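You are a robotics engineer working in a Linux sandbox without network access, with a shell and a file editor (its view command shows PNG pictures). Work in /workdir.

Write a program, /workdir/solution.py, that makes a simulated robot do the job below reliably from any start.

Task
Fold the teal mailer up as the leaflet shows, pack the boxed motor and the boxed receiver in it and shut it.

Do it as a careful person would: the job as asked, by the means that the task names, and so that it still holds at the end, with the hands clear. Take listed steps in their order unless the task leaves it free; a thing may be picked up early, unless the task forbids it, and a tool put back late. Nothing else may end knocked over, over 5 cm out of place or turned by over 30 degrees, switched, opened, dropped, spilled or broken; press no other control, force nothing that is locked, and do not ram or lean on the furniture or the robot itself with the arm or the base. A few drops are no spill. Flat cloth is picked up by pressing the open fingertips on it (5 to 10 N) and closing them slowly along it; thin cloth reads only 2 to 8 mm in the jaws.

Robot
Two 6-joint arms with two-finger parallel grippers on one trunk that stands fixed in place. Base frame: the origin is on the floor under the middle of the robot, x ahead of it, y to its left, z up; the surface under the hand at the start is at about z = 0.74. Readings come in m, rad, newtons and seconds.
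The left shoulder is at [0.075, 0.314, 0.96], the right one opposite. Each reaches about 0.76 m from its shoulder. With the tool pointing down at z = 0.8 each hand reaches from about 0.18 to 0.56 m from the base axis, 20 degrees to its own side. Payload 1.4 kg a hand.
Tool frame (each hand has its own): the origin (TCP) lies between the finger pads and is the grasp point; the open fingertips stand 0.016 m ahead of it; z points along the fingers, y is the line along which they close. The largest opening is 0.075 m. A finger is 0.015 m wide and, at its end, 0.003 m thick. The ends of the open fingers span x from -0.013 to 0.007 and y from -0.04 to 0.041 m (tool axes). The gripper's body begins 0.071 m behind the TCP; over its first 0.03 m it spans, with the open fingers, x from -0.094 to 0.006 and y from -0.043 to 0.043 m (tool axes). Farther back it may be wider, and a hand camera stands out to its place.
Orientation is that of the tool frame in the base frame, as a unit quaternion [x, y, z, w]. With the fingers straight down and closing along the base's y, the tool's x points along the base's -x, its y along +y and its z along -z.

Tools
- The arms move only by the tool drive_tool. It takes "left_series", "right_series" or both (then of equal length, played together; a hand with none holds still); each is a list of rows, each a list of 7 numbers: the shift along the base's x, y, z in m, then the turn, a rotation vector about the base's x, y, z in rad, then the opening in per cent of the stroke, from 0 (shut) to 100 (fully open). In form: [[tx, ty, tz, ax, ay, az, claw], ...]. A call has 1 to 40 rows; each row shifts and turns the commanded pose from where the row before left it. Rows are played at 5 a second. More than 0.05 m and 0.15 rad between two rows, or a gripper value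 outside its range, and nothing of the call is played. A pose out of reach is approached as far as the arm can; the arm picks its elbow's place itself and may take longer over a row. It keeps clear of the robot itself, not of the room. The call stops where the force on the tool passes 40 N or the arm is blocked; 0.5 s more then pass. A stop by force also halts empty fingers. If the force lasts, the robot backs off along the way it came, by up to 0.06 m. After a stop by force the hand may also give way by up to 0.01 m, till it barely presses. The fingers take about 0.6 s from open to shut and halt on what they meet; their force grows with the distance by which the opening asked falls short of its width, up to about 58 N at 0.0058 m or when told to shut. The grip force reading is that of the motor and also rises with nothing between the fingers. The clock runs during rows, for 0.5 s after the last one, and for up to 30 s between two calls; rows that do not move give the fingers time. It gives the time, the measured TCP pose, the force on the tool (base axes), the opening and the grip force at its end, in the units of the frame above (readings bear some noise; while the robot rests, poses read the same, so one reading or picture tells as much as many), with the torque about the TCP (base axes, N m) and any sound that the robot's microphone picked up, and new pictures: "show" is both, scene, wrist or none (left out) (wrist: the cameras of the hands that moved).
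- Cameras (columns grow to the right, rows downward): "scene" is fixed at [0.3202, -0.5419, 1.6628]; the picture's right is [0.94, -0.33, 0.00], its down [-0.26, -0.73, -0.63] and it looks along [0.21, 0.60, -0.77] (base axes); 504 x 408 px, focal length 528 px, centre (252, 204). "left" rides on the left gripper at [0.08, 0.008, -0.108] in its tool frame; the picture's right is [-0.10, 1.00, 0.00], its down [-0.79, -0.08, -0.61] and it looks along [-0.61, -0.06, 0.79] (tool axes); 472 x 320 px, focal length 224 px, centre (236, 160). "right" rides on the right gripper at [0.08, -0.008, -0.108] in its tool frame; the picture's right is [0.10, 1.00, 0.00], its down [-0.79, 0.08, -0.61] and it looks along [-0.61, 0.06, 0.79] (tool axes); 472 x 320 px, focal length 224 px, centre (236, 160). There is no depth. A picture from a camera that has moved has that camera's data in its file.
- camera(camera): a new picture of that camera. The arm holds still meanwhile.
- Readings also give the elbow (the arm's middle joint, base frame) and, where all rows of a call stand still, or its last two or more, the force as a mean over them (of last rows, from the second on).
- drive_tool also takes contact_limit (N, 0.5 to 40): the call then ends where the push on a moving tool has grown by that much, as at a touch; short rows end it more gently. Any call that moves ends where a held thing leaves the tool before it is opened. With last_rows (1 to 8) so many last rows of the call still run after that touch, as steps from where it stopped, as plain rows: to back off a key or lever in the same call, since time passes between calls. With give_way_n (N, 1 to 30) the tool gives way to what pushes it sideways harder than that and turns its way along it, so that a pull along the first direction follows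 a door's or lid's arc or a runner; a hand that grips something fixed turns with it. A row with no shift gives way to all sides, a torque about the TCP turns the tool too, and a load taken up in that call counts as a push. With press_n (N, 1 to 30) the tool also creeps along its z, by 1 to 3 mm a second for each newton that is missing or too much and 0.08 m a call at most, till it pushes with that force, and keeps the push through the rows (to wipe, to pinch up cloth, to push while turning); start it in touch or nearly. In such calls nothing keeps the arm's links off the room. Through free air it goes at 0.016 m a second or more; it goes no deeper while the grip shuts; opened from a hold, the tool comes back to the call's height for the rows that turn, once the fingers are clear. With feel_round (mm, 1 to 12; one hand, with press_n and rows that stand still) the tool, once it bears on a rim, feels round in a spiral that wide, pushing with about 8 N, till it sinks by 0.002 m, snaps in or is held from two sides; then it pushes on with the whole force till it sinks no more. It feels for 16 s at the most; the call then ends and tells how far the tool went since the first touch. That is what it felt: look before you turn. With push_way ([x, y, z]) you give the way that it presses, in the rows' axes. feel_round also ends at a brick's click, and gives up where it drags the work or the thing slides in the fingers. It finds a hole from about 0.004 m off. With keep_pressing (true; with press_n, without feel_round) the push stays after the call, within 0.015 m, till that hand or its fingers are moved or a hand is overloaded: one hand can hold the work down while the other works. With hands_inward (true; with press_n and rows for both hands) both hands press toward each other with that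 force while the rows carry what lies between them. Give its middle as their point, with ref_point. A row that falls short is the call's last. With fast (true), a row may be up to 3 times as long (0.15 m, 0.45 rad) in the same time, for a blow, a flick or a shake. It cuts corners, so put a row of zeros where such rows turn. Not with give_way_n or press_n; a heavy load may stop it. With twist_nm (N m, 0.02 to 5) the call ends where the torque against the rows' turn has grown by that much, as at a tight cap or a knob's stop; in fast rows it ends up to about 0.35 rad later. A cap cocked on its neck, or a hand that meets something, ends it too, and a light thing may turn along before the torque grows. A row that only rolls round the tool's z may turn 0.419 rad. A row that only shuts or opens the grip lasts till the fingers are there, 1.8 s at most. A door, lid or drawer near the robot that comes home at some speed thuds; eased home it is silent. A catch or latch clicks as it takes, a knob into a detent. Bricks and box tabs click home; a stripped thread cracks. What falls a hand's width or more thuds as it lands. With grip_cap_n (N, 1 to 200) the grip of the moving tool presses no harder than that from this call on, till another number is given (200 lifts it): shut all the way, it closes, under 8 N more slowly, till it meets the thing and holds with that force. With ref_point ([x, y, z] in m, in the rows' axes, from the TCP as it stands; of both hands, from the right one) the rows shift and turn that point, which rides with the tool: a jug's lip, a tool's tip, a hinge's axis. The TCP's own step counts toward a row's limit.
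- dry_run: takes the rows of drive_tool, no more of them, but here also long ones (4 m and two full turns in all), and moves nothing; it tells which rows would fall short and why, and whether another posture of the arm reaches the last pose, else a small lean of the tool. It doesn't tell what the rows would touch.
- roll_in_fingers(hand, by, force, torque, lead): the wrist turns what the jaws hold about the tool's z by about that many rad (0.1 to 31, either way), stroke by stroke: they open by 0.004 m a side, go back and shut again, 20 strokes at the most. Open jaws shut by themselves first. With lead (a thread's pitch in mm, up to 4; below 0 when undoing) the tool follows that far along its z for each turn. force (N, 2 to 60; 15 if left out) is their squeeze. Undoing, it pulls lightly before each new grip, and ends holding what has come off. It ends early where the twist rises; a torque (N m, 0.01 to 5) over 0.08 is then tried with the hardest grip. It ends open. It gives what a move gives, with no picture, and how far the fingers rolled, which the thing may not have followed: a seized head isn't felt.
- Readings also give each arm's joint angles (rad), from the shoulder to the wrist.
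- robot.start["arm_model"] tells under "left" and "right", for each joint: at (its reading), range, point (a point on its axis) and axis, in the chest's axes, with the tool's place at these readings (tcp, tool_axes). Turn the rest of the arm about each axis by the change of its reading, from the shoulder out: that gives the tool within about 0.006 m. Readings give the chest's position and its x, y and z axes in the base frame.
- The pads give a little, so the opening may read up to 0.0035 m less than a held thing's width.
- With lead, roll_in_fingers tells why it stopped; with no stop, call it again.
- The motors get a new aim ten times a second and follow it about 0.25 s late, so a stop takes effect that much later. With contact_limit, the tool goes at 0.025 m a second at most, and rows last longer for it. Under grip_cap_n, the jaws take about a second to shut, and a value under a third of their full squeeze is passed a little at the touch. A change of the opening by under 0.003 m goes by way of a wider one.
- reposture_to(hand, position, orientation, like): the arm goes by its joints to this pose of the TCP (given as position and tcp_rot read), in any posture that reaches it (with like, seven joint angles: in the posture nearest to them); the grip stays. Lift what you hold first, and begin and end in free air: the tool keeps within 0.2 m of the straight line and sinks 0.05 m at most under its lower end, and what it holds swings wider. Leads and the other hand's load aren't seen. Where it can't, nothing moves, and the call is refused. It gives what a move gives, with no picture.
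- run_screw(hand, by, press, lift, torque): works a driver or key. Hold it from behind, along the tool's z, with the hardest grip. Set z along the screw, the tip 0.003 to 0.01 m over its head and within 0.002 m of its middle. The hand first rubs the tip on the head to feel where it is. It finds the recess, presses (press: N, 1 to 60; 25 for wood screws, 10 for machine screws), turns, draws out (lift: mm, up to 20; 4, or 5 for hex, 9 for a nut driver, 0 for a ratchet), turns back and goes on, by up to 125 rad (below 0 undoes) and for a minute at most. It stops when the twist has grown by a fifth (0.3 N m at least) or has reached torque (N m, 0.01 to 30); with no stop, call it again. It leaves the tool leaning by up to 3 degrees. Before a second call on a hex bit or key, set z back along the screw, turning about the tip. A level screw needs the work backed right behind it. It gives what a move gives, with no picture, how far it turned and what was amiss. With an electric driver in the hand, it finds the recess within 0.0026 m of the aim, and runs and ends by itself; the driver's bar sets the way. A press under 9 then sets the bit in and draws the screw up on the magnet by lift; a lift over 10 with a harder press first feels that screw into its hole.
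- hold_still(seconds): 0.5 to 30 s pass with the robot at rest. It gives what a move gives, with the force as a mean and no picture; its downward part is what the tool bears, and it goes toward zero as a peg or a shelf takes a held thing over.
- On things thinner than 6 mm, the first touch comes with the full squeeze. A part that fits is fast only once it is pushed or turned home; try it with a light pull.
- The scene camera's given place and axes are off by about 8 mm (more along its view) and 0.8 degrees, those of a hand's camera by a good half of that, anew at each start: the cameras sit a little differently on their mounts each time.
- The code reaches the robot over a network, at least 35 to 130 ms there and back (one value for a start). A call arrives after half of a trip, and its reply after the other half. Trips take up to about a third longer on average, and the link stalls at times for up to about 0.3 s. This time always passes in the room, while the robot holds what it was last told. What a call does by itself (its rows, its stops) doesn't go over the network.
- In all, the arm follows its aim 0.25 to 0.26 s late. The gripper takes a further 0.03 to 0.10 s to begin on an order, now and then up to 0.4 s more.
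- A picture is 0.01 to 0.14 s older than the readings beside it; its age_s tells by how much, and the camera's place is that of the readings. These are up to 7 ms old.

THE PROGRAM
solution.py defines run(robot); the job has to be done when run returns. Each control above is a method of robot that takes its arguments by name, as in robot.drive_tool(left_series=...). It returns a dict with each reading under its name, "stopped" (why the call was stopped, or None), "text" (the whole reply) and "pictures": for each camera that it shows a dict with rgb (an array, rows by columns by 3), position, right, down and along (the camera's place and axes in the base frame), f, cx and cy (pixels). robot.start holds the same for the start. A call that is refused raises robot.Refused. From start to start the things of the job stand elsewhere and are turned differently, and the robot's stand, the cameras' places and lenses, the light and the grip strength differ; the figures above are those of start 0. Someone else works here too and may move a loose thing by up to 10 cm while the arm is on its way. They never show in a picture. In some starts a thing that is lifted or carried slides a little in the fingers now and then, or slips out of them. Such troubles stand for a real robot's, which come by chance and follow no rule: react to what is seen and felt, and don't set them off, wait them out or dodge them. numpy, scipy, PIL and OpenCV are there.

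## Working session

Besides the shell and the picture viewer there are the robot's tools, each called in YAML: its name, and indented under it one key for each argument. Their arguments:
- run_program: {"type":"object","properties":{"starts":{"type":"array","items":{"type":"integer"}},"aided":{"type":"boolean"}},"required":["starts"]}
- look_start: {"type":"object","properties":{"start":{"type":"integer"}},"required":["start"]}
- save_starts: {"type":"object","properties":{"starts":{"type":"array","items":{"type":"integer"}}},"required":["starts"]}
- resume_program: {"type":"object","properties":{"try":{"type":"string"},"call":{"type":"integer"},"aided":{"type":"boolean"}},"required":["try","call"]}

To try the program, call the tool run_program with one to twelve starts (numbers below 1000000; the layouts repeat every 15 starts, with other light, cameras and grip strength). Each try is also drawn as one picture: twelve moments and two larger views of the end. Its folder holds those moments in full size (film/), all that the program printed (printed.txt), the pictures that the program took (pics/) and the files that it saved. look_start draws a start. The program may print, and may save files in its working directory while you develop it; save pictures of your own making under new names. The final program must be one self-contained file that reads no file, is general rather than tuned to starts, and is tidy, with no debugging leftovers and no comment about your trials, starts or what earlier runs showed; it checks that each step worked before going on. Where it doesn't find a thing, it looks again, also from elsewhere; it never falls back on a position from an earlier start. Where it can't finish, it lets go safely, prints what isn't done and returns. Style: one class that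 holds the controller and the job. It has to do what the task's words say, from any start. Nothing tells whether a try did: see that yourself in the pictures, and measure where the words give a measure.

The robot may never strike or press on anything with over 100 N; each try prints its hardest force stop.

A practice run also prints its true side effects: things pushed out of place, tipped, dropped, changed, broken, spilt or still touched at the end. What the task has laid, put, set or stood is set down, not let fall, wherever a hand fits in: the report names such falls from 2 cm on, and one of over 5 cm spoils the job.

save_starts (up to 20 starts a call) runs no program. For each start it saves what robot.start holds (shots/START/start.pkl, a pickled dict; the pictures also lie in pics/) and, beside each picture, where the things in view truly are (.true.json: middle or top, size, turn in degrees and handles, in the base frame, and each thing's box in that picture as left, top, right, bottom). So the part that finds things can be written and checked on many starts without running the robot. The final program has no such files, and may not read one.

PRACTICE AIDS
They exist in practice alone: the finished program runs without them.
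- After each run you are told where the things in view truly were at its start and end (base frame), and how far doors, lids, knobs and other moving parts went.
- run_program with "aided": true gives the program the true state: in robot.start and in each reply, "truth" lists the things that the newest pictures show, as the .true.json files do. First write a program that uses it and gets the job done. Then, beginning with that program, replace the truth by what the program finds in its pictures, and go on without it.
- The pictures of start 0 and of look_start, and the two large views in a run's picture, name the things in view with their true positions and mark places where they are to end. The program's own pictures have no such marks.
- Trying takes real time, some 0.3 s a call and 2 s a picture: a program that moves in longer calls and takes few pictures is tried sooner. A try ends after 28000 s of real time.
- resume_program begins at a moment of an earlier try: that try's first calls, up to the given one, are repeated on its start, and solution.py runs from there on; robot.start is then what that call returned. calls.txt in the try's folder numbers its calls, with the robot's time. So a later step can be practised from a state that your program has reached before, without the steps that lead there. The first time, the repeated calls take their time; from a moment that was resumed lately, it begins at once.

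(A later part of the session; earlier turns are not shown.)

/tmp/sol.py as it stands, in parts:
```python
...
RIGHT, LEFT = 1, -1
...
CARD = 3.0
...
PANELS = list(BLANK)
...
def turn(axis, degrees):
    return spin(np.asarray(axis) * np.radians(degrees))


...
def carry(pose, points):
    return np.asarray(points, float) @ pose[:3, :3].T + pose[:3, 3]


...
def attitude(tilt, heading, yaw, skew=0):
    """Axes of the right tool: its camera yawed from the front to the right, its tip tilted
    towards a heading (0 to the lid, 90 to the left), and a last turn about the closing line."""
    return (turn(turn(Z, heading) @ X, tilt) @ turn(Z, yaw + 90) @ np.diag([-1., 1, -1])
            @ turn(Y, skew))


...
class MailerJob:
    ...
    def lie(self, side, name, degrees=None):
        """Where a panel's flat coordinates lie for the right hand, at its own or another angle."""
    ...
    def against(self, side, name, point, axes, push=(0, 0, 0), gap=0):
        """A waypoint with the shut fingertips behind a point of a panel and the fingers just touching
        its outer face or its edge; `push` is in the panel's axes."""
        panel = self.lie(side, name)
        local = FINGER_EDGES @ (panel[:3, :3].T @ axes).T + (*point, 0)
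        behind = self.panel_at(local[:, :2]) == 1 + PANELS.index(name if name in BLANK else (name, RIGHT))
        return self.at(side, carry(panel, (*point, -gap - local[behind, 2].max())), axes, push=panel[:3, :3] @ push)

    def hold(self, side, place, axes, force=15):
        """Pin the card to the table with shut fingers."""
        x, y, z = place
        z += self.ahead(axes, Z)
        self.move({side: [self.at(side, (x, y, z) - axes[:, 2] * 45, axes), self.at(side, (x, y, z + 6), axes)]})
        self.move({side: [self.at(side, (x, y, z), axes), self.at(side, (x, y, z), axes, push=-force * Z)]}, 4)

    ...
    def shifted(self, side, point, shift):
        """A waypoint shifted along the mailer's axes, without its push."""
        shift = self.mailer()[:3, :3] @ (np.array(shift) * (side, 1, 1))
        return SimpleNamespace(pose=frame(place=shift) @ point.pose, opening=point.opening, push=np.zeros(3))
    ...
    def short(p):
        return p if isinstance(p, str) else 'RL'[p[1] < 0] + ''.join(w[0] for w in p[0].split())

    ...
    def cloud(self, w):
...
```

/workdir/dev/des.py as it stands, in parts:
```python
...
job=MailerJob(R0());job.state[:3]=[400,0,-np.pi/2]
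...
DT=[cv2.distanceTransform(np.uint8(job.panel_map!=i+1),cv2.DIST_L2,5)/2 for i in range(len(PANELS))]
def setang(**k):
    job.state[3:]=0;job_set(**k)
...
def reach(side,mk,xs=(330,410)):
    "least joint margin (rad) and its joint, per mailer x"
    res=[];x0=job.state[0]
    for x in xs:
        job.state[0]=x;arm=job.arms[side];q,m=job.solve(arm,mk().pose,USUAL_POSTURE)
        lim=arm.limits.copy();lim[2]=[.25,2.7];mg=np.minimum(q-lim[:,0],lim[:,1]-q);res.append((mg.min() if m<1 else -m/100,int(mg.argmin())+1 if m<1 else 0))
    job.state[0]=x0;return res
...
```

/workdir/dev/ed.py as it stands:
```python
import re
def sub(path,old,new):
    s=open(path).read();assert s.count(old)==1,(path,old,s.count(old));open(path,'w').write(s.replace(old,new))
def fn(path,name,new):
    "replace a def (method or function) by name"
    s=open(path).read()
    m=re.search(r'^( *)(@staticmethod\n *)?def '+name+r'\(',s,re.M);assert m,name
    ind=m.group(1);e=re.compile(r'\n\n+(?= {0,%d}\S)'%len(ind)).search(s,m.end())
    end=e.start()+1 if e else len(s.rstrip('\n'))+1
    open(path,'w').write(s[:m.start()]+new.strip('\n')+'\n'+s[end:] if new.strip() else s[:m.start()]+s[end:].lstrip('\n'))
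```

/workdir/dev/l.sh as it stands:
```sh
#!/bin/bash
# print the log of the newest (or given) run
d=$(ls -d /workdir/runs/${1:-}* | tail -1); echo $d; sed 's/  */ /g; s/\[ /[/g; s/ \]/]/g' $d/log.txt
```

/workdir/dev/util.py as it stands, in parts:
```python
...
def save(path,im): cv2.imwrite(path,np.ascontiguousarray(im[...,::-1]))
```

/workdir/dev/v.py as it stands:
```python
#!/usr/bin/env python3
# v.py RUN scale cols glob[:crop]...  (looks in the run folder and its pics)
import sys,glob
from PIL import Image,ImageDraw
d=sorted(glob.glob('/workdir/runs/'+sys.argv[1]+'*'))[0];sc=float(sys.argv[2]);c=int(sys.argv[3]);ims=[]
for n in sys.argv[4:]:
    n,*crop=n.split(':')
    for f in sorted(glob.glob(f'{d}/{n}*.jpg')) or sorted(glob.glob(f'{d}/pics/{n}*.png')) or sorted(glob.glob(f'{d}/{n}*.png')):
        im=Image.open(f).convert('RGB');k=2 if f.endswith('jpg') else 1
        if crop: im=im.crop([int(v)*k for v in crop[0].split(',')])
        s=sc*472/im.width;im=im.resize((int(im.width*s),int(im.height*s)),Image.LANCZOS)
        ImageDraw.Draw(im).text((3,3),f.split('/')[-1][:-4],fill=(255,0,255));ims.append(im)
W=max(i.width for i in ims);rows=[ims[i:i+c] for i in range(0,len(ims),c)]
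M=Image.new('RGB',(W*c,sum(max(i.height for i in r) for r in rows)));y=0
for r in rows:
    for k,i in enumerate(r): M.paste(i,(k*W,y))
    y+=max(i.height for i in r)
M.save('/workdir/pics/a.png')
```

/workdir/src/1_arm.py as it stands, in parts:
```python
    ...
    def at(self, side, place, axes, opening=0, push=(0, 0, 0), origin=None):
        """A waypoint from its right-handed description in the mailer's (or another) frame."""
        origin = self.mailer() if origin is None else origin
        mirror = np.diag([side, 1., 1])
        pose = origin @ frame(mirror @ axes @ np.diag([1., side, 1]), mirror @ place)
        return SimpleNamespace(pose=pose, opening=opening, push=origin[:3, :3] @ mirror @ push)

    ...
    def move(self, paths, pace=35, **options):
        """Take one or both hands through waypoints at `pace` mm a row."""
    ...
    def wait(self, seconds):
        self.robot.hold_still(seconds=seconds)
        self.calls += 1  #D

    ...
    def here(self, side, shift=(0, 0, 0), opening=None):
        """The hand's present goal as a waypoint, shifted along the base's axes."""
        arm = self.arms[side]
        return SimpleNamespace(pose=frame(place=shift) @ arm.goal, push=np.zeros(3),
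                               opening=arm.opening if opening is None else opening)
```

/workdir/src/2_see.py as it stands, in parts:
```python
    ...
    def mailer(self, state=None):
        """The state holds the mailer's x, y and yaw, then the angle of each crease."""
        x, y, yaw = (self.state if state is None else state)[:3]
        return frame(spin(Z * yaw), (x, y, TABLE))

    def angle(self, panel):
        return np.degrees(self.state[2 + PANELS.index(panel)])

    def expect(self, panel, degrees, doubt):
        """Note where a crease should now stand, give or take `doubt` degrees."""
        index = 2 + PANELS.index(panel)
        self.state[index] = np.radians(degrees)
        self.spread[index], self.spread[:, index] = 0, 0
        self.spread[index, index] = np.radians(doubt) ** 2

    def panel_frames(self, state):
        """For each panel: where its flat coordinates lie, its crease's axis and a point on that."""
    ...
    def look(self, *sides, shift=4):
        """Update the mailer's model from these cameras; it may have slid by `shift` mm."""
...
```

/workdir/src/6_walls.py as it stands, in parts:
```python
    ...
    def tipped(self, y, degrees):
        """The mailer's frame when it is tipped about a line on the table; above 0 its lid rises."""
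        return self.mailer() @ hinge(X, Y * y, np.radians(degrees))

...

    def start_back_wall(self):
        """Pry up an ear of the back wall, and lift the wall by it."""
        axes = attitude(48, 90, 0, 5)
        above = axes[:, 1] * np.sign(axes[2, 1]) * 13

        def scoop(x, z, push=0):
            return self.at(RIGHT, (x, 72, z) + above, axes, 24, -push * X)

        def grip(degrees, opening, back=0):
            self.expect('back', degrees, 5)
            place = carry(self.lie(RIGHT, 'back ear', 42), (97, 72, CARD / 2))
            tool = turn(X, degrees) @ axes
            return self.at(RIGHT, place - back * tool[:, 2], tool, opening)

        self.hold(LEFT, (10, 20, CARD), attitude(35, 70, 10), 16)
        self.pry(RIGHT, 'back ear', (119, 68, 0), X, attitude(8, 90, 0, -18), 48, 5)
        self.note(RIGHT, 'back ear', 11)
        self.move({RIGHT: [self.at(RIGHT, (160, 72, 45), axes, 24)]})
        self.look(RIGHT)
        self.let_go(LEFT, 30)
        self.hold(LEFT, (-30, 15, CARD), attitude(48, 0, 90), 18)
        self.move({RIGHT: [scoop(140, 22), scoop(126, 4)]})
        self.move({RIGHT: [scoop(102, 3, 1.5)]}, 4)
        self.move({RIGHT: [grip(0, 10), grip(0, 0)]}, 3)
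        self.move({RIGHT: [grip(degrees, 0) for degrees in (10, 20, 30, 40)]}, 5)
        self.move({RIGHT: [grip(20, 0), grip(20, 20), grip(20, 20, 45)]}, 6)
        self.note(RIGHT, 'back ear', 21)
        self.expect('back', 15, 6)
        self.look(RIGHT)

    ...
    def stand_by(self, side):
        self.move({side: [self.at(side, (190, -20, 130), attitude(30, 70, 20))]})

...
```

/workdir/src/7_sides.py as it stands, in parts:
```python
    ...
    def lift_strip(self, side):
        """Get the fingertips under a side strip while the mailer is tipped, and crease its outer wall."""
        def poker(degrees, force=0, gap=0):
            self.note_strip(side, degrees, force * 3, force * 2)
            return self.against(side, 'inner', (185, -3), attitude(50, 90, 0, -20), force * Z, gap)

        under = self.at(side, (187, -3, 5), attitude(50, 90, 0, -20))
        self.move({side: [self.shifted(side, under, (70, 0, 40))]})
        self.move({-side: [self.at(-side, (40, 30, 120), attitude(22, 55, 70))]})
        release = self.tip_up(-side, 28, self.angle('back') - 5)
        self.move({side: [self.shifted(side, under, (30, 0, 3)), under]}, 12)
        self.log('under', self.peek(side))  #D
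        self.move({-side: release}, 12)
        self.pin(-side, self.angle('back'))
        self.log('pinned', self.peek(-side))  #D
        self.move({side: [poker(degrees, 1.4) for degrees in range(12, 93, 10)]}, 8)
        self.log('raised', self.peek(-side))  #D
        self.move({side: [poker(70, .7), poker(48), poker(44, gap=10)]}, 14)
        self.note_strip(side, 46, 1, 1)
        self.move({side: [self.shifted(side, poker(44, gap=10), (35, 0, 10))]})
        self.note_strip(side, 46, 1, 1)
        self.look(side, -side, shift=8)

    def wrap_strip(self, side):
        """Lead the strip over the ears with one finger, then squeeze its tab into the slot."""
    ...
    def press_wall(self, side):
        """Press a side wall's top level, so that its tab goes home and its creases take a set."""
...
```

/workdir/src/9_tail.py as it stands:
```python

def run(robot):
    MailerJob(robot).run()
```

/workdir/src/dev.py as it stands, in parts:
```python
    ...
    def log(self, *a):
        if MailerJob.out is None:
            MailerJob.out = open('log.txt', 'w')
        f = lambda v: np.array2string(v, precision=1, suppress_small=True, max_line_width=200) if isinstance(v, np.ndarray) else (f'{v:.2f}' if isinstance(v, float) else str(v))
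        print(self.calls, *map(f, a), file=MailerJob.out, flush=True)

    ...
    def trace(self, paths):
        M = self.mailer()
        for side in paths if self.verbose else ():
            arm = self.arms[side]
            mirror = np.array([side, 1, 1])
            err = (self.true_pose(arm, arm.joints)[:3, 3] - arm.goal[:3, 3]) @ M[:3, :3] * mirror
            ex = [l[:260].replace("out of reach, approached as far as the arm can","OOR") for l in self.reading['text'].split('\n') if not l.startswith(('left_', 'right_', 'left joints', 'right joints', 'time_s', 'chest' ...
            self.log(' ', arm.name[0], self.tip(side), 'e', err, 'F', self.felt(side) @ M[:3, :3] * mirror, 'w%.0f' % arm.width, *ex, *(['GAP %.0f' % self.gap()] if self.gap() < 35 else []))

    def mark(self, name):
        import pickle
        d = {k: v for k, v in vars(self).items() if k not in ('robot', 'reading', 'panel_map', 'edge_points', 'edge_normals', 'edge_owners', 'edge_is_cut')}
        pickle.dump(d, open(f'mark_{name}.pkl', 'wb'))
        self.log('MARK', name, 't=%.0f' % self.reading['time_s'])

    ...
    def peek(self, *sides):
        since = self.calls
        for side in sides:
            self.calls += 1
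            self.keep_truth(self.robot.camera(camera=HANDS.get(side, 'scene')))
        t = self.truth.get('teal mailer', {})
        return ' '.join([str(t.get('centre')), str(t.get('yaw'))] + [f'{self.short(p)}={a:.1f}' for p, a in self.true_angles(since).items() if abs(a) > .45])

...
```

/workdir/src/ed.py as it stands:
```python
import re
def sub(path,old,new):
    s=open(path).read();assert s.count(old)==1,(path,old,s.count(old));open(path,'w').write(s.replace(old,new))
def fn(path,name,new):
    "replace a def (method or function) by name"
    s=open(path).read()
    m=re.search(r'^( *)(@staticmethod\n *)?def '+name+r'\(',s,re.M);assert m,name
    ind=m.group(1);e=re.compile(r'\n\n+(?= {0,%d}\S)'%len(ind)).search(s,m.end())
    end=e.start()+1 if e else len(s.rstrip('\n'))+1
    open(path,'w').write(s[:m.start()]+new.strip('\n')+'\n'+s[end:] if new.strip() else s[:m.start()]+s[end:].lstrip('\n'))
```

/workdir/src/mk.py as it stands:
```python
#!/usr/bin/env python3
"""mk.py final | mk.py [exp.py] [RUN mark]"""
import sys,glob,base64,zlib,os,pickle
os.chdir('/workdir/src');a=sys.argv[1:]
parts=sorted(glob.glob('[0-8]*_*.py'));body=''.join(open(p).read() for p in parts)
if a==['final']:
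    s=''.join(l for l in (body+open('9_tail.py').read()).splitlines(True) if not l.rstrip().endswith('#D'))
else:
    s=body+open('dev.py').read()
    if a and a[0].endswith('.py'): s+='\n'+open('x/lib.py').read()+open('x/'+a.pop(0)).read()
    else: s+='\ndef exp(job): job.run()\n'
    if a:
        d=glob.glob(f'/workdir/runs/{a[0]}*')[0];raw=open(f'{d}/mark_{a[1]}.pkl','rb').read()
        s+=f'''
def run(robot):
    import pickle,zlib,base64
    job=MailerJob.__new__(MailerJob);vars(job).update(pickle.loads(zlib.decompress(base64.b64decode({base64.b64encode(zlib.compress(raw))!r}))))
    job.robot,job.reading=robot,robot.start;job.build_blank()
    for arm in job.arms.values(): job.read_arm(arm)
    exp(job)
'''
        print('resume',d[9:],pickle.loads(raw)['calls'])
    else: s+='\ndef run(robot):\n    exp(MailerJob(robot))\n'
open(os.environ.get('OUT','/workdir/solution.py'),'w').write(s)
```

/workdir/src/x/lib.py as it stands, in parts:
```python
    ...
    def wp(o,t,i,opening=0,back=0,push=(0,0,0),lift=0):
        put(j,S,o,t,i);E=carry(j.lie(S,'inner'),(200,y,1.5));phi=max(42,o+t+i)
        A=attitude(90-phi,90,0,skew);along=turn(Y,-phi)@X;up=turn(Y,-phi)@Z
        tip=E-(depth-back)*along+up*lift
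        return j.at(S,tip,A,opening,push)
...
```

```bash
cd /workdir; dev/l.sh | cut -c1-220
```

```text
/workdir/runs/074_start11
164 LOOK [1] 0.78/171 [405.3 0.1] -82.9 d [6.1 2.8] front=65(65) back=41(42) lid=7(7) Rfe=57(57) Rbe=54~6(54) Ro=39(38) Lfe=51(51) Lbe=54(54)
165 r [224.3 2.1 36.3] e [0.8 0.1 0.6] F [-0.4 0.6 -0.3] w58
166 r [189.1 0.3 40.2] e [0.5 -1.7 -0.5] F [-0.6 1. -0.4] w58
167 r [60.7 0.1 51.3] e [1.1 -1.9 0.2] F [-2.8 1.6 -3.8] w58
168 (90, 75, 10) [0.406, -0.015, 0.741] -86.0 front=63.6 back=41.7 lid=7.0 Rfe=94.3 Rbe=92.5 Ro=92.2 Rt=67.8 Ri=12.6 Lfe=51.2 Lbe=54.5 Lo=0.8
169 r [81. 3.5 23.7] e [-1.2 1.5 0.3] F [1.7 -0. -1.2] w58 GAP 29
170 (88, 90, 60) [0.406, -0.015, 0.741] -86.0 front=63.7 back=41.7 lid=7.0 Rfe=87.4 Rbe=86.6 Ro=86.6 Rt=94.2 Ri=48.6 Lfe=51.2 Lbe=54.5 Lo=0.8
171 r [76.4 2.4 22.7] e [5.2 0.4 -1.7] F [0.6 0.5 -1.8] w36 GAP 34
172 l [17.6 5. 81.2] e [1.3 0.5 -1.6] F [-0.4 0.1 -0.2] w0
173 l [109.6 -0.4 109.3] e [-0.4 -0.4 -0.7] F [0.4 -0.1 0.4] w0
174 ready [0.406, -0.024, 0.741] -85.0 front=63.8 back=41.7 Rfe=87.7 Rbe=86.8 Ro=86.9 Rt=94.0 Ri=52.0 Lfe=51.2 Lbe=54.5
175 r [72.3 5. 23.4] e [-2.7 3. 2.4] F [0.4 -0.4 0.3] w20
176 r [70.2 6.2 23.] e [-6.3 4.2 -3.] F [1.1 -2.1 3.6] w19 stopped in row 3 (right hand): the held thing left the tool; the commanded pose is now the measured one
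177 r [76.5 3.3 26.6] e [-0. 1.3 0.6] F [0.1 -0.3 0.6] w19
178 r [84.1 -8.1 6.3] e [4.6 -10.1 -8.7] F [-0.1 -0.2 -0.7] w13
179 13 [0.401, -0.017, 0.741] -83.0 front=64.1 back=41.8 Rfe=89.0 Rbe=88.9 Ro=89.3 Rt=70.3 Ri=108.0 Lfe=51.0 Lbe=54.2 Lo=0.8
180 r [79. 0.9 24.1] e [1.7 -1.1 -1.9] F [-0.2 -0.3 0.8] w17
181 r [80. 0.8 13.7] e [-0.3 -1.2 -1.3] F [0.3 -0.5 -2.4] w12
182 11.50 [0.4, -0.013, 0.741] -84.0 front=64.1 back=41.8 Rfe=89.0 Rbe=88.9 Ro=89.4 Rt=70.9 Ri=107.6 Lfe=50.9 Lbe=54.2 Lo=0.6
183 r [79.4 0.6 24.5] e [1.4 -1.4 -1.5] F [-0. -0. 1.] w16
184 r [83.8 -5. 8.9] e [2.8 -7. -6.1] F [0.2 -0.3 -0.8] w10 heard: click
185 10 [0.4, -0.017, 0.741] -84.0 front=64.2 back=41.8 Rfe=89.4 Rbe=89.3 Ro=89.9 Rt=80.3 Ri=100.2 Lfe=50.9 Lbe=54.2
186 r [78.8 -0.3 23.9] e [-0.2 -2.3 -2.1] F [0.1 0.4 0.2] w14
187 r [79.4 0.1 22.7] e [-1.6 -1.9 7.7] F [0.3 2.1 -7.6] w9
188 8 [0.399, -0.013, 0.741] -84.0 front=64.2 back=41.8 Rfe=90.3 Rbe=90.2 Ro=90.6 Rt=79.8 Ri=100.7 Lfe=50.9 Lbe=54.2 Lo=1.0
189 r [81.4 -1.7 20.5] e [1.4 -3.7 -0.5] F [0. 0.7 -0.] w30
190 open [0.399, -0.012, 0.741] -84.0 front=64.2 back=41.8 Rfe=88.8 Rbe=88.5 Ro=88.9 Rt=79.5 Ri=99.6 Lfe=50.9 Lbe=54.2 Lo=0.9
191 r [80.8 0.6 88.5] e [0.8 -1.4 -1.5] F [0.1 -0.2 1.3] w30
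193 LOOK [1, -1] 0.82/294 [398.1 0.5] -82.2 d [-7.2 0.4] front=65(64) back=41 lid=7 Rfe=89(89) Rbe=88~4(88) Ro=89(89) Rt=80~4(80) Ri=100~4(100) Lfe=52(51) Lbe=55(54)
194 r [78.3 -1.5 67.5] e [0.3 -1.5 -0.5] F [-0. -0.1 0.3] w0
195 r [76.8 -1.3 58.] e [-1.2 -1.3 -3.] F [0.1 -0.3 -10.5] w0
196 pressed [0.399, -0.012, 0.741] -84.0 front=64.2 back=41.8 Rfe=88.8 Rbe=88.5 Ro=88.9 Rt=90.3 Ri=89.0 Lfe=50.9 Lbe=54.2 Lo=0.8
198 r [78.3 -2. 88.7] e [0.3 -2. -1.3] F [-0.1 0. -0.1] w0
199 free [0.399, -0.012, 0.741] -84.0 front=64.2 Rfe=88.7 Rbe=88.4 Ro=88.8 Rt=90.4 Ri=88.9 Lfe=50.9 Lbe=54.2 Lo=0.8
202 LOOK [1, -1] 0.91/347 [397.9 2.1] -82.3 d [-0.2 1.7] front=65(64) back=42(42) lid=7(7) Rfe=89(89) Rbe=90(88) Ro=92(89) Rt=91~4(90) Ri=89~4(89) Lfe=51(51) Lbe=55
202 MARK right t=373
```

```bash
cd /workdir; tail -6 runs/074_start11/calls.txt; ls runs/074_start11/film; python3 -c "
from PIL import Image
im=Image.open('runs/074_start11/film.png');print(im.size);im.crop((0,600,1280,1000)).save('pics/a.png')"
```

```text
202 373.6 s camera
203 376.4 s drive_tool
204 378.2 s drive_tool
205 379.8 s drive_tool
206 381.8 s drive_tool
207 383.9 s drive_tool
00_304s.png
01_304s.png
02_321s.png
03_321s.png
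04_340s.png
05_340s.png
06_359s.png
07_359s.png
08_378s.png
09_378s.png
10_384s.png
11_384s.png
(1280, 1000)
```

View /workdir/pics/a.png

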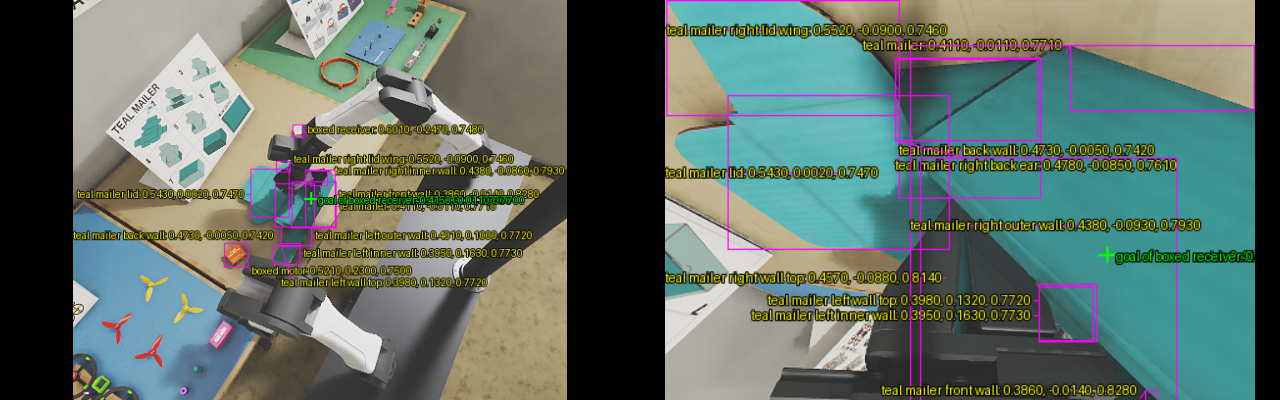

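```bash
cd /workdir/src; python3 - <<'E'
from ed import *
sub('7_sides.py',"under = self.at(side, (187, -3, 5)","under = self.at(side, (187, -3, 12)")
sub('dev.py',"for side in paths if self.verbose else ():","for side in paths if self.verbose or self.reading['stopped'] or 'heard' in self.reading['text'] else ():")
E
cat >> 7_sides.py <<'E'

    def clamp(self, side):
        """Hold the mailer by the top of a side wall."""
        def jaws(height, opening):
            return self.at(side, (79.7, -20, height), attitude(0, 90, 0, -28), opening)

        self.move({side: [jaws(100, 34), jaws(70, 34), jaws(46, 34)]}, 20)
        self.move({side: [jaws(46, 16), jaws(46, 4), jaws(46, 4)]})

    def unclamp(self, side):
        self.move({side: [self.here(side, opening=34)] * 3 + [self.here(side, 50 * Z, 34)]}, 12)

    def square_front_wall(self, side):
        def poker(degrees, force=0, gap=0):
            self.expect('front', degrees, 8)
            return self.against(side, 'front', (40, -88), attitude(32, 25, 75, -12), force * Z, gap)

        rest = self.angle('front')
        behind = poker(rest, gap=6)
        self.move({side: [self.shifted(side, behind, (15, -15, 50)), behind]}, 15)
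        self.move({side: [poker(degrees, 3) for degrees in np.linspace(rest, 93, 4)]}, 4)
        self.log('front', self.peek(side))  #D
        self.wait(10)
        self.move({side: [poker(85), poker(78, gap=6), self.shifted(side, poker(78, gap=6), (15, -10, 60))]}, 8)
        self.expect('front', 88, 8)

    def square_back_wall(self, side):
        def poker(degrees, force, gap=0):
            angles = [np.interp(degrees, (15, 60, 90, 120), column)
                      for column in zip((55, 70, 0), (55, 85, 0), (52, 95, 0), (50, 100, 15))]
            self.expect('back', degrees, 8)
            self.expect('lid', 7 + force * 5, 4)
            return self.against(side, 'tuck', (np.interp(degrees, (50, 100), (54, 40)), 198), attitude(*angles),
                                force * np.array([0, -.3, 1]), gap)

        rest = self.angle('back')
        under = poker(rest, 0, 5)
        self.move({side: [self.shifted(side, under, (80, -20, 60)), self.shifted(side, under, (30, 0, 12))]})
        self.move({side: [under]}, 6)
        for a,b in ((rest,70),(70,92)):
            self.move({side: [poker(degrees, 1.8) for degrees in np.linspace(a, b, 4)]}, 8)
            self.log('poked', self.peek(side,0))  #D
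        self.wait(10)
        self.move({side: [poker(*step) for step in [(85, .8), (70, .4), (55, 0)]]}, 15)
        self.move({side: [self.shifted(side, poker(55, 0), (60, 0, 35))]})
        self.log('left', self.peek(side,0))  #D
        self.expect('back', 80, 15)
E
cat > x/a.py <<'E'

def exp(j):
    j.verbose=False
    j.lift_strip(LEFT);j.look(LEFT,shift=8);j.mark('lifted')
    j.wrap_strip(LEFT);j.look(RIGHT,LEFT,shift=8);j.press_wall(LEFT);j.stand_by(RIGHT);j.look(RIGHT,LEFT);j.mark('sides');j.verbose=True
    j.clamp(LEFT);j.square_front_wall(RIGHT);j.log(j.peek(RIGHT));j.square_back_wall(RIGHT);j.unclamp(LEFT);j.log(j.peek(RIGHT,LEFT,0));j.look(RIGHT,LEFT);j.mark('square')
E
./mk.py a.py 074 right; python3 ../dev/sim.py
```

```text
resume runs/074_start11 202
219 ['exp:1336', 'wrap_strip:1070', 'let_go:831'] AIMGAP 16@15/16
239 ['run:1344', 'exp:1337', 'square_front_wall:1115'] GAP 10@17/18 AIMGAP 7@16/18
240 ['run:1344', 'exp:1337', 'square_front_wall:1116'] GAP 3@8/10 AIMGAP 1@8/10
242 ['run:1344', 'exp:1337', 'square_front_wall:1119'] GAP 5@0/11 AIMGAP 4@0/11
UNREACH right [134.         150.43776081 154.8034103 ] [ 0.0375724   1.22173532  0.4875806   1.27391069  0.61497491 -0.0085487 ] 4.317247101178844
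.peek(RIGHT,LEFT,0));j.look(RIGHT,LEFT);j.mark('square')
                                                                  ~~~~~~~~~~~~~~~~~~^^^^^^^
  File "/workdir/solution.py", line 1133, in square_back_wall
    self.move({side: [self.shifted(side, under, (80, -20, 60)), self.shifted(side, under, (30, 0, 12))]})
    ~~~~~~~~~^^^^^^^^^^^^^^^^^^^^^^^^^^^^^^^^^^^^^^^^^^^^^^^^^^^^^^^^^^^^^^^^^^^^^^^^^^^^^^^^^^^^^^^^^^^^
  File "/workdir/solution.py", line 289, in move
    plans = {side: self.plan(self.arms[side], path, pace) for side, path in paths.items()}
                   ~~~~~~~~~^^^^^^^^^^^^^^^^^^^^^^^^^^^^^
  File "/workdir/solution.py", line 272, in plan
    joints = self.joints_for(arm, pose, after.wanted)
  File "/workdir/solution.py", line 236, in joints_for
    raise Failed(f'the {arm.name} hand cannot reach its place')
<run_path>.Failed: the right hand cannot reach its place
```

```bash
cd /workdir/src; sed -i "s/self.shifted(side, under, (80, -20, 60)), self.shifted(side, under, (30, 0, 12))/self.shifted(side, under, (75, -50, 40)), self.shifted(side, under, (30, -6, 10))/; s/'front', (40, -88), attitude(32, 25, 75, -12)/'front', (52, -88), attitude(32, 40, 75, -12)/" 7_sides.py; ./mk.py a.py 074 right; python3 ../dev/sim.py
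```

```text
resume runs/074_start11 202
219 ['exp:1336', 'wrap_strip:1070', 'let_go:831'] AIMGAP 16@15/16
240 ['run:1344', 'exp:1337', 'square_front_wall:1116'] AIMGAP 21@6/11
UNREACH right [ 64.         168.43776081  98.13674364] [0.16625617 1.45049798 0.25447438 1.11419703 0.65071484 0.19154759] 0.8741341257624142
ution.py", line 1337, in exp
    j.clamp(LEFT);j.square_front_wall(RIGHT);j.log(j.peek(RIGHT));j.square_back_wall(RIGHT);j.unclamp(LEFT);j.log(j.peek(RIGHT,LEFT,0));j.look(RIGHT,LEFT);j.mark('square')
                                                                  ~~~~~~~~~~~~~~~~~~^^^^^^^
  File "/workdir/solution.py", line 1134, in square_back_wall
    self.move({side: [under]}, 6)
    ~~~~~~~~~^^^^^^^^^^^^^^^^^^^^
  File "/workdir/solution.py", line 289, in move
    plans = {side: self.plan(self.arms[side], path, pace) for side, path in paths.items()}
                   ~~~~~~~~~^^^^^^^^^^^^^^^^^^^^^^^^^^^^^
  File "/workdir/solution.py", line 272, in plan
    joints = self.joints_for(arm, pose, after.wanted)
  File "/workdir/solution.py", line 236, in joints_for
    raise Failed(f'the {arm.name} hand cannot reach its place')
<run_path>.Failed: the right hand cannot reach its place
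```

```bash
cd /workdir/src; python3 - <<'E'
from ed import *
fn('7_sides.py','clamp','''
    def clamp(self, side, place):
        """Take the mailer by the top of a side wall, slide it to lie square at a place, and hold it."""
        def jaws(height, opening):
            return self.at(side, (79.7, -20, height), attitude(0, 90, 0, -28), opening)

        self.move({side: [jaws(100, 34), jaws(70, 34), jaws(46, 34)]}, 20)
        self.move({side: [jaws(46, 16), jaws(46, 4), jaws(46, 4)]})
        self.state[:3] = *place, -np.pi / 2
        self.move({side: [jaws(46, 4)]}, 6)
        self.look(-side, shift=6)
''')
E
sed -i 's/j.clamp(LEFT);/j.clamp(LEFT,(372,0));/' x/a.py;  ./mk.py a.py 074 right; python3 ../dev/sim.py
```

```text
resume runs/074_start11 202
219 ['exp:1339', 'wrap_strip:1070', 'let_go:831'] AIMGAP 16@15/16
240 ['run:1347', 'exp:1340', 'square_front_wall:1118'] rJ3 0.06
241 ['run:1347', 'exp:1340', 'square_front_wall:1119'] rJ3 0.10 AIMGAP 15@6/11
243 ['run:1347', 'exp:1340', 'square_front_wall:1122'] rJ3 0.12
ok t=123
```

```bash
cd /workdir/src; sed -i "s/'front', (52, -88), attitude(32, 40, 75, -12)/'front', (52, -88), attitude(28, 50, 75, -12)/" 7_sides.py; sed -i 's/(372,0)/(378,0)/' x/a.py; ./mk.py a.py 074 right; python3 ../dev/sim.py
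```

```text
resume runs/074_start11 202
219 ['exp:1339', 'wrap_strip:1070', 'let_go:831'] AIMGAP 16@15/16
241 ['run:1347', 'exp:1340', 'square_front_wall:1119'] AIMGAP 17@2/11
ok t=123
```

resume_program:
  try: "runs/074_start11"
  call: 202
  aided: true

```text
start 11: the program crashed; ended at 405 s after 16 calls; force stops 0; side effects: mb box is still touched; mb box right roll is still touched; picture: runs/075_start11/film.png
truly, at the start (base frame, m): teal mailer middle [0.485, -0.05, 0.741], turned -88.0 degrees; boxed motor middle [0.521, 0.229, 0.75], turned -107.0 degrees; teal mailer inside top [0.489, -0.05, 0.743], turned -88.0 degrees; boxed receiver middle [0.601, -0.247, 0.748], turned -136.0 degrees; stubby aerial middle [0.418, 0.51, 0.761], turned -90.0 degrees; pink drone battery middle [0.42, 0.42, 0.753], turned -93.0 degrees; red thumb nut middle [0.416, -0.503, 0.747], turned -90.0 degrees; red thumb nut middle [0.416, -0.555, 0.747], turned -90.0 degrees; purple thumb nut middle [0.418, 0.563, 0.748], turned -90.0 degrees; guard post middle [0.49, -0.515, 0.784], turned -90.0 degrees; guard post middle [0.49, -0.56, 0.784], turned -90.0 degrees; brass spacer block middle [0.416, -0.635, 0.746], turned -87.0 degrees; guard post middle [0.49, -0.605, 0.784], turned -90.0 degrees; yellow push-on propeller middle [0.548, 0.408, 0.748], turned -39.0 degrees; red push-on propeller middle [0.548, 0.533, 0.748], turned -70.0 degrees; top plate middle [0.418, 0.725, 0.746], turned -88.0 degrees
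truly, at the end (base frame, m): teal mailer middle [0.375, -0.021, 0.767], turned -72.0 degrees; boxed motor middle [0.521, 0.23, 0.75], turned -107.0 degrees; teal mailer inside top [0.379, -0.02, 0.766], turned -72.0 degrees; boxed receiver middle [0.601, -0.247, 0.748], turned -136.0 degrees; teal mailer right inner wall middle [0.414, -0.089, 0.791], turned to 91.5 degrees (shut 90.0, open 0.0); teal mailer right outer wall middle [0.416, -0.096, 0.79], turned to 88.9 degrees (shut 90.0, open 0.0); teal mailer back wall middle [0.437, -0.001, 0.744], turned to 41.6 degrees (shut 90.0, open 0.0); teal mailer left inner wall middle [0.362, 0.135, 0.816], turned to 1.4 degrees (shut 90.0, open 0.0); teal mailer right front ear middle [0.387, -0.101, 0.816], turned to 88.7 degrees (shut 90.0, open 0.0); teal mailer front wall middle [0.345, -0.03, 0.82], turned to 64.2 degrees (shut 90.0, open 0.0); teal mailer left wall top middle [0.357, 0.109, 0.799], turned to 1.4 degrees (shut 90.0, open 0.0); teal mailer lid middle [0.504, 0.02, 0.757], turned to 6.3 degrees (shut 90.0, open 0.0); teal mailer left outer wall middle [0.353, 0.083, 0.782], turned to 40.4 degrees (shut 90.0, open 0.0); teal mailer right lid wing middle [0.531, -0.068, 0.757], turned to 0.0 degrees (shut 90.0, open 0.0); teal mailer left back ear middle [0.406, 0.084, 0.76], turned to 54.7 degrees (shut 90.0, open 0.0); teal mailer left front ear middle [0.333, 0.06, 0.816], turned to 58.6 degrees (shut 90.0, open 0.0)
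truly, parts that move: teal mailer front wall turns from 90 (shut) to 0 (open) degrees: 64.6 at the start, 63.6 to 64.6 on the way, 64.2 at the end; teal mailer right inner wall turns from 90 (shut) to 0 (open) degrees: 1.4 at the start, 1.4 to 98.5 on the way, 91.5 at the end; teal mailer back wall turns from 90 (shut) to 0 (open) degrees: 41.7 at the start, 41.6 to 41.8 on the way, 41.6 at the end; teal mailer left front ear turns from 90 (shut) to 0 (open) degrees: 51.2 at the start, 50.9 to 89.4 on the way, 58.6 at the end; teal mailer left back ear turns from 90 (shut) to 0 (open) degrees: 54.5 at the start, 54.2 to 54.7 on the way, 54.7 at the end; teal mailer left outer wall turns from 90 (shut) to 0 (open) degrees: 0.8 at the start, 0.1 to 90 on the way, 40.4 at the end; teal mailer right wall top turns from 90 (shut) to 0 (open) degrees: 1.4 at the start, 1.4 to 95.6 on the way, 87.8 at the end; teal mailer left wall top turns from 90 (shut) to 0 (open) degrees: 0 at the start, 0 to 6.4 on the way, 1.4 at the end
Traceback (most recent call last):
  File "solution.py", line 1347, in run
    exp(job)
    ~~~^^^^^
  File "solution.py", line 1338, in exp
    j.lift_strip(LEFT);j.look(LEFT,shift=8);j.mark('lifted')
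    ~~~~~~~~~~~~^^^^^^
  File "solution.py", line 1046, in lift_strip
    self.look(side, -side, shift=8)
    ~~~~~~~~~^^^^^^^^^^^^^^^^^^^^^^
  File "solution.py", line 634, in look
    assert fit.share > .4  #D
           ^^^^^^^^^^^^^^
AssertionError
```

```bash
cd /workdir; dev/l.sh | cut -c1-220
```

```text
/workdir/runs/075_start11
208 under [0.393, -0.009, 0.771] -85.0 back=41.6 lid=6.3 tuck=0.5 Rfe=88.7 Rbe=88.4 Ro=88.8 Rt=87.8 Ri=91.5 Lo=0.5
212 pinned [0.39, -0.01, 0.77] -83.0 front=64.2 back=41.6 lid=6.3 Rfe=88.6 Rbe=88.3 Ro=88.7 Rt=87.8 Ri=91.5 Lfe=50.9 Lo=2.4 Lt=0.5
214 raised [0.375, -0.021, 0.767] -73.0 front=64.2 back=41.6 lid=6.3 Rfe=88.8 Rbe=88.5 Ro=88.9 Rt=87.8 Ri=91.5 Lfe=89.4 Lo=90.0 Lt=6.4 Li=4.7
218 LOOK [-1, 1] 0.06/281 [398.1 2.8] -84.2 d [0.3 0.7] front=64(64) back=42(42) lid=6(6) Rfe=89(89) Rbe=88(88) Ro=89(89) Rt=87~4(88) Ri=91~4(92) Lfe=59(59) Lbe=55 Lo=41(40)
```

```bash
cd /workdir; ls runs/075_start11/film runs/075_start11/pics | tr '\n' ' '; dev/v.py 075 1.0 3 '2[5-9]*'
```

```text
runs/075_start11/film: 00_304s.png 01_321s.png 02_321s.png 03_339s.png 04_339s.png 05_358s.png 06_358s.png 07_377s.png 08_377s.png 09_401s.png 10_401s.png 11_405s.png  runs/075_start11/pics: 245_left.json 245_left.png 252_left.json 252_left.png 256_right.json 256_right.png 259_right.json 259_right.png 262_left.json 262_left.png 263_right.json 263_right.png 
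```

View /workdir/pics/a.png

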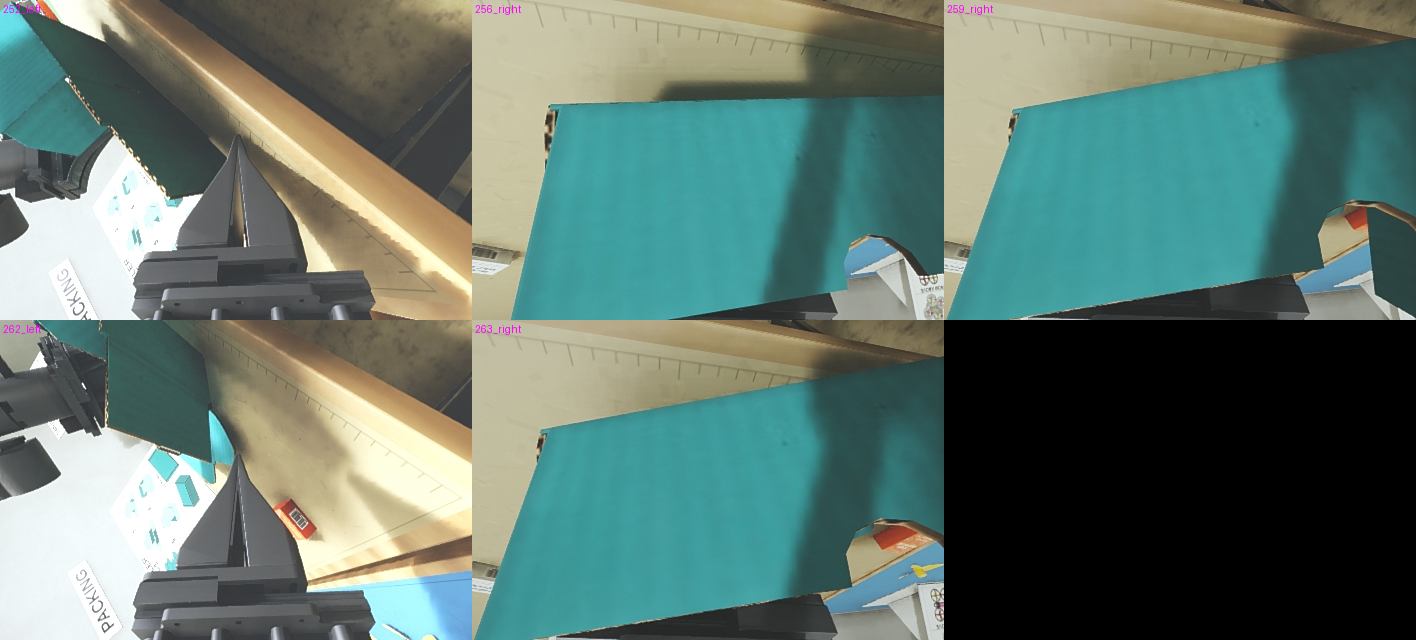

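```bash
cd /workdir/src; python3 - <<'E'
from ed import *
fn('6_walls.py','pin','''
    def pin(self, side):
        """Hold the mailer's floor down for the other hand."""
        axes = attitude(14, 60, 0)
        self.move({side: [self.at(side, (32, -10, 85), axes)]})
        self.hold(side, (20, 0, CARD), axes, 16)
''')
sub('6_walls.py','''    def start_back_wall(self):''','''    def tip_back(self, side):
        """Bring the mailer back from lying on its back wall, by the front wall's upper edge."""
        def pusher(degrees, behind=6, rise=-14):
            pose = np.linalg.inv(self.mailer()) @ self.tipped(44.5, -degrees) @ self.lie(side, 'front')
            return self.at(side, carry(pose, (25, -100, CARD)) + (0, behind, rise), attitude(14, 60, 0))

        most = self.angle('back')
        self.move({side: [pusher(most, 30, 25), pusher(most, 22)]})
        self.move({side: [pusher(degrees) for degrees in np.linspace(most, 8, 5)]}, 8)

    def start_back_wall(self):''')
sub('7_sides.py','''        self.move({-side: release}, 12)
        self.pin(-side, self.angle('back'))
''','''        self.move({-side: release + [self.at(-side, (40, 70, 140), attitude(18, 55, 40))]}, 20)
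        self.tip_back(-side)
        self.log('back', self.peek(side))  #D
        self.pin(-side)
''')
sub('7_sides.py',"under = self.at(side, (187, -3, 12)","under = self.at(side, (184, -8, 10)")
sub('7_sides.py',"'inner', (185, -3), attitude(50, 90, 0, -20)","'inner', (184, -8), attitude(50, 90, 0, -20)")
sub('7_sides.py',"for degrees in range(12, 93, 10)]}, 8)","for degrees in range(22, 93, 10)]}, 8)")
E
./mk.py a.py 074 right; python3 ../dev/sim.py
```

```text
resume runs/074_start11 202
222 ['exp:1347', 'wrap_strip:1078', 'let_go:831'] AIMGAP 16@15/16
244 ['run:1355', 'exp:1348', 'square_front_wall:1127'] AIMGAP 17@2/11
ok t=127
```

resume_program:
  try: "runs/074_start11"
  call: 202
  aided: true

```text
start 11: the program crashed; ended at 410 s after 20 calls; force stops 0; side effects: mb box is still touched; picture: runs/076_start11/film.png
truly, at the start (base frame, m): teal mailer middle [0.485, -0.05, 0.741], turned -88.0 degrees; boxed motor middle [0.521, 0.229, 0.75], turned -107.0 degrees; teal mailer inside top [0.489, -0.05, 0.743], turned -88.0 degrees; boxed receiver middle [0.601, -0.247, 0.748], turned -136.0 degrees; stubby aerial middle [0.418, 0.51, 0.761], turned -90.0 degrees; pink drone battery middle [0.42, 0.42, 0.753], turned -93.0 degrees; red thumb nut middle [0.416, -0.503, 0.747], turned -90.0 degrees; red thumb nut middle [0.416, -0.555, 0.747], turned -90.0 degrees; purple thumb nut middle [0.418, 0.563, 0.748], turned -90.0 degrees; guard post middle [0.49, -0.515, 0.784], turned -90.0 degrees; guard post middle [0.49, -0.56, 0.784], turned -90.0 degrees; brass spacer block middle [0.416, -0.635, 0.746], turned -87.0 degrees; guard post middle [0.49, -0.605, 0.784], turned -90.0 degrees; yellow push-on propeller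 middle [0.548, 0.408, 0.748], turned -39.0 degrees; red push-on propeller middle [0.548, 0.533, 0.748], turned -70.0 degrees; top plate middle [0.418, 0.725, 0.746], turned -88.0 degrees
truly, at the end (base frame, m): teal mailer middle [0.376, -0.02, 0.741], turned -88.0 degrees; boxed motor middle [0.521, 0.23, 0.75], turned -107.0 degrees; teal mailer inside top [0.38, -0.02, 0.743], turned -88.0 degrees; boxed receiver middle [0.601, -0.247, 0.748], turned -136.0 degrees; teal mailer back wall middle [0.442, -0.018, 0.761], turned to 41.8 degrees (shut 90.0, open 0.0); teal mailer right inner wall middle [0.378, -0.097, 0.771], turned to 91.5 degrees (shut 90.0, open 0.0); teal mailer right outer wall middle [0.379, -0.104, 0.77], turned to 88.8 degrees (shut 90.0, open 0.0); teal mailer right back ear middle [0.43, -0.099, 0.774], turned to 88.4 degrees (shut 90.0, open 0.0); teal mailer left inner wall middle [0.37, 0.135, 0.799], turned to 1.4 degrees (shut 90.0, open 0.0); teal mailer right wall top middle [0.379, -0.101, 0.799], turned to 87.8 degrees (shut 90.0, open 0.0); teal mailer front wall middle [0.319, -0.022, 0.767], turned to 64.2 degrees (shut 90.0, open 0.0); teal mailer right front ear middle [0.34, -0.102, 0.774], turned to 88.7 degrees (shut 90.0, open 0.0); teal mailer left wall top middle [0.371, 0.111, 0.779], turned to 1.4 degrees (shut 90.0, open 0.0); teal mailer lid middle [0.491, -0.016, 0.812], turned to 6.8 degrees (shut 90.0, open 0.0); teal mailer left back ear middle [0.427, 0.073, 0.771], turned to 54.7 degrees (shut 90.0, open 0.0); teal mailer right lid wing middle [0.494, -0.108, 0.811], turned to 0.0 degrees (shut 90.0, open 0.0)
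truly, parts that move: teal mailer right wall top turns from 90 (shut) to 0 (open) degrees: 87.8 at the start, 87.8 to 87.8 on the way, 87.8 at the end; teal mailer right back ear turns from 90 (shut) to 0 (open) degrees: 88.4 at the start, 88.4 to 88.4 on the way, 88.4 at the end; teal mailer right inner wall turns from 90 (shut) to 0 (open) degrees: 91.5 at the start, 91.5 to 91.5 on the way, 91.5 at the end; teal mailer right outer wall turns from 90 (shut) to 0 (open) degrees: 88.8 at the start, 88.8 to 88.8 on the way, 88.8 at the end; teal mailer right lid wing turns from 90 (shut) to 0 (open) degrees: 0 at the start, 0 to 0 on the way, 0 at the end; teal mailer right front ear turns from 90 (shut) to 0 (open) degrees: 88.7 at the start, 88.7 to 88.7 on the way, 88.7 at the end; teal mailer lid turns from 90 (shut) to 0 (open) degrees: 6.6 at the start, 6.4 to 6.8 on the way, 6.8 at the end; teal mailer left inner wall turns from 90 (shut) to 0 (open) degrees: 0.2 at the start, 0.2 to 7.9 on the way, 1.4 at the end
Traceback (most recent call last):
  File "solution.py", line 1355, in run
    exp(job)
    ~~~^^^^^
  File "solution.py", line 1346, in exp
    j.lift_strip(LEFT);j.look(LEFT,shift=8);j.mark('lifted')
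    ~~~~~~~~~~~~^^^^^^
  File "solution.py", line 1054, in lift_strip
    self.look(side, -side, shift=8)
    ~~~~~~~~~^^^^^^^^^^^^^^^^^^^^^^
  File "solution.py", line 634, in look
    assert fit.share > .4  #D
           ^^^^^^^^^^^^^^
AssertionError
```

```bash
cd /workdir; dev/l.sh | cut -c1-220
```

```text
/workdir/runs/076_start11
208 under [0.393, -0.012, 0.771] -85.0 back=41.6 lid=6.4 tuck=0.5 Rfe=88.7 Rbe=88.4 Ro=88.8 Rt=87.8 Ri=91.5 Lfe=50.9 Lo=0.5
212 back [0.387, -0.014, 0.762] -86.0 front=64.2 back=41.6 lid=6.4 Rfe=88.7 Rbe=88.4 Ro=88.8 Rt=87.8 Ri=91.5 Lfe=50.9 Lbe=54.2 Lo=1.9 Lt=0.6
216 pinned [0.376, -0.02, 0.741] -88.0 front=64.2 back=41.8 lid=6.8 Rfe=88.7 Rbe=88.4 Ro=88.8 Rt=87.8 Ri=91.5 Lfe=50.9 Lo=6.2 Lt=3.2 Li=2.8
218 raised [0.376, -0.02, 0.741] -88.0 front=64.2 back=41.8 Rfe=88.7 Rbe=88.4 Ro=88.8 Rt=87.8 Ri=91.5 Lfe=86.3 Lbe=84.6 Lo=84.1 Lt=9.0 Li=7.9
222 LOOK [-1, 1] 0.28/243 [385.8 -3.3] -83.0 d [-12.1 -5.4] front=64(64) back=42(42) lid=7(7) Rfe=89(89) Rbe=88(88) Ro=89(89) Rt=88~4(88) Ri=92~4(92) Lfe=51 Lbe=55(55) Lo=41
```

```bash
cd /workdir/dev; cat > f3.py <<'E'
from d2 import *
import opt
def tclear(wp,th,ign=(),skip=14):
    w=SimpleNamespace(pose=job.mailer()@np.linalg.inv(job.tipped(44.5,-th))@wp.pose,opening=wp.opening)
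    c=cloud(0);c=c[c[:,2]<-skip][::2];P=carry(w.pose,c);need=2-c[:,2]*.1;s,why=9,''
    for i,f in enumerate(job.panel_frames(job.state)[0]):
        L=carry(np.linalg.inv(f),P);cell=np.clip((L[:,:2]+(210,110))*2,0,(839,719));ex=np.linalg.norm(cell/2-(210,110)-L[:,:2],axis=1);cell=cell.astype(int)
        v=((np.hypot(DT[i][cell[:,1],cell[:,0]]+ex,L[:,2]-1.5)-1.5)/need).min()
        if v<s: s,why=v,job.short(PANELS[i])
    return s,why
states=[dict(front=75,back=44,lid=8,fe=52,be=54),dict(front=64,back=42,lid=8,fe=57,be=54,Ro=42,Rt=1,Ri=1)]
def rank(tag,mk,G,ths):
    res=[]
    for g in G:
        s=(9,'')
        for st in states:
            setang(**st)
            for th in ths:
                s=min(s,tclear(mk(g,th),th))
                if s[0]<.4: break
            if s[0]<.4: break
        if s[0]<.4: continue
        m=min(min(reach(1,lambda:mk(g,th),(380,420))) for th in (ths[0],ths[-1]))
        if m[0]>.1: res.append((min(s[0],1.2)+min(m[0],.4),g,s,m))
    print(tag,' | '.join(f'{g} c{s[0]:.1f}{s[1]} m{m[0]:.2f}J{m[1]}' for _,g,s,m in sorted(res,reverse=True)[:8]),flush=True)
G=[(t,h,y,k) for t in (0,14,28) for h in ((0,) if t==0 else (30,60,90,120)) for y in (0,30,60,90) for k in (0,-15)]
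def pres(g,th,x=28): return job.at(1,carry(job.lie(1,'back',job.angle('back')-th),(x,90,CARD+3)),attitude(*g))
rank('presser',pres,G,(0,20,38))
for y in (0,-10):
  def pin(g,th): return job.at(1,carry(np.linalg.inv(job.mailer())@job.tipped(44.5,-th),(20,y,7)),attitude(*g))
  rank(f'pin {y}',pin,G,(0,20,42))
for st in states:
  setang(**st);print([tclear(pres((22,55,75),th),th) for th in (0,20,38)],[tclear(job.at(1,carry(np.linalg.inv(job.mailer())@job.tipped(44.5,-th),(20,0,7)),attitude(28,90,30,-15)),th) for th in (0,20,42)])
E
time python3 f3.py
```

```text
presser (14, 30, 90, 0) c1.3Ri m0.78J4 | (14, 90, 90, 0) c1.1Ri m0.51J4 | (0, 0, 90, -15) c1.0Ri m0.53J4 | (14, 60, 90, 0) c0.9Ri m0.72J4 | (14, 30, 60, 0) c0.8Rfe m0.71J3
pin 0 
pin -10 
[(np.float64(2.9533793375904502), 'lid'), (np.float64(3.955704813984773), 'Rfe'), (np.float64(1.8493921058760479), 'Rfe')] [(np.float64(1.8129506452329518), 'Rfe'), (np.float64(0.11098677098062952), 'front'), (np.float64(-0.15998267340555195), 'front')]
[(np.float64(1.9860408110374521), 'Ri'), (np.float64(0.5171859294238053), 'Ri'), (np.float64(-0.0921659321113958), 'Ri')] [(np.float64(1.8802304518661714), 'Ro'), (np.float64(0.45740165323902426), 'Rfe'), (np.float64(-0.15573500561990963), 'front')]
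real	0m19.783s
user	0m19.495s
sys	0m0.310s
```

```bash
cd /workdir/dev; python3 - <<'E'
s=open('f3.py').read()
s=s[:s.index("G=[(t,h")]+'''
G=[(t,h,y,k) for t in (0,14,24) for h in ((0,) if t==0 else (60,90,120)) for y in (0,30,60) for k in (0,-15)]
for y,f in ((0,.4),(8,.3),(8,0)):
  def pin(g,th): return job.at(1,carry(np.linalg.inv(job.mailer())@job.tipped(44.5,-th),(20,y,7)),turn(X,-f*th)@attitude(*g))
  rank(f'pin {y} {f}',pin,G,(0,20,42))
'''
open('f3.py','w').write(s)
E
time python3 f3.py
```

```text
pin 0 0.4 (14, 60, 0, 0) c0.7Rfe m0.32J4 | (14, 120, 0, -15) c0.6Rfe m0.37J4 | (14, 120, 30, -15) c0.5front m0.43J4 | (0, 0, 0, -15) c0.5front m0.32J4
pin 8 0.3 (14, 60, 0, 0) c0.7Rfe m0.46J4 | (14, 120, 0, -15) c0.6Rfe m0.49J4 | (0, 0, 0, -15) c0.5front m0.46J4
pin 8 0 
real	0m10.937s
user	0m10.895s
sys	0m0.204s
```

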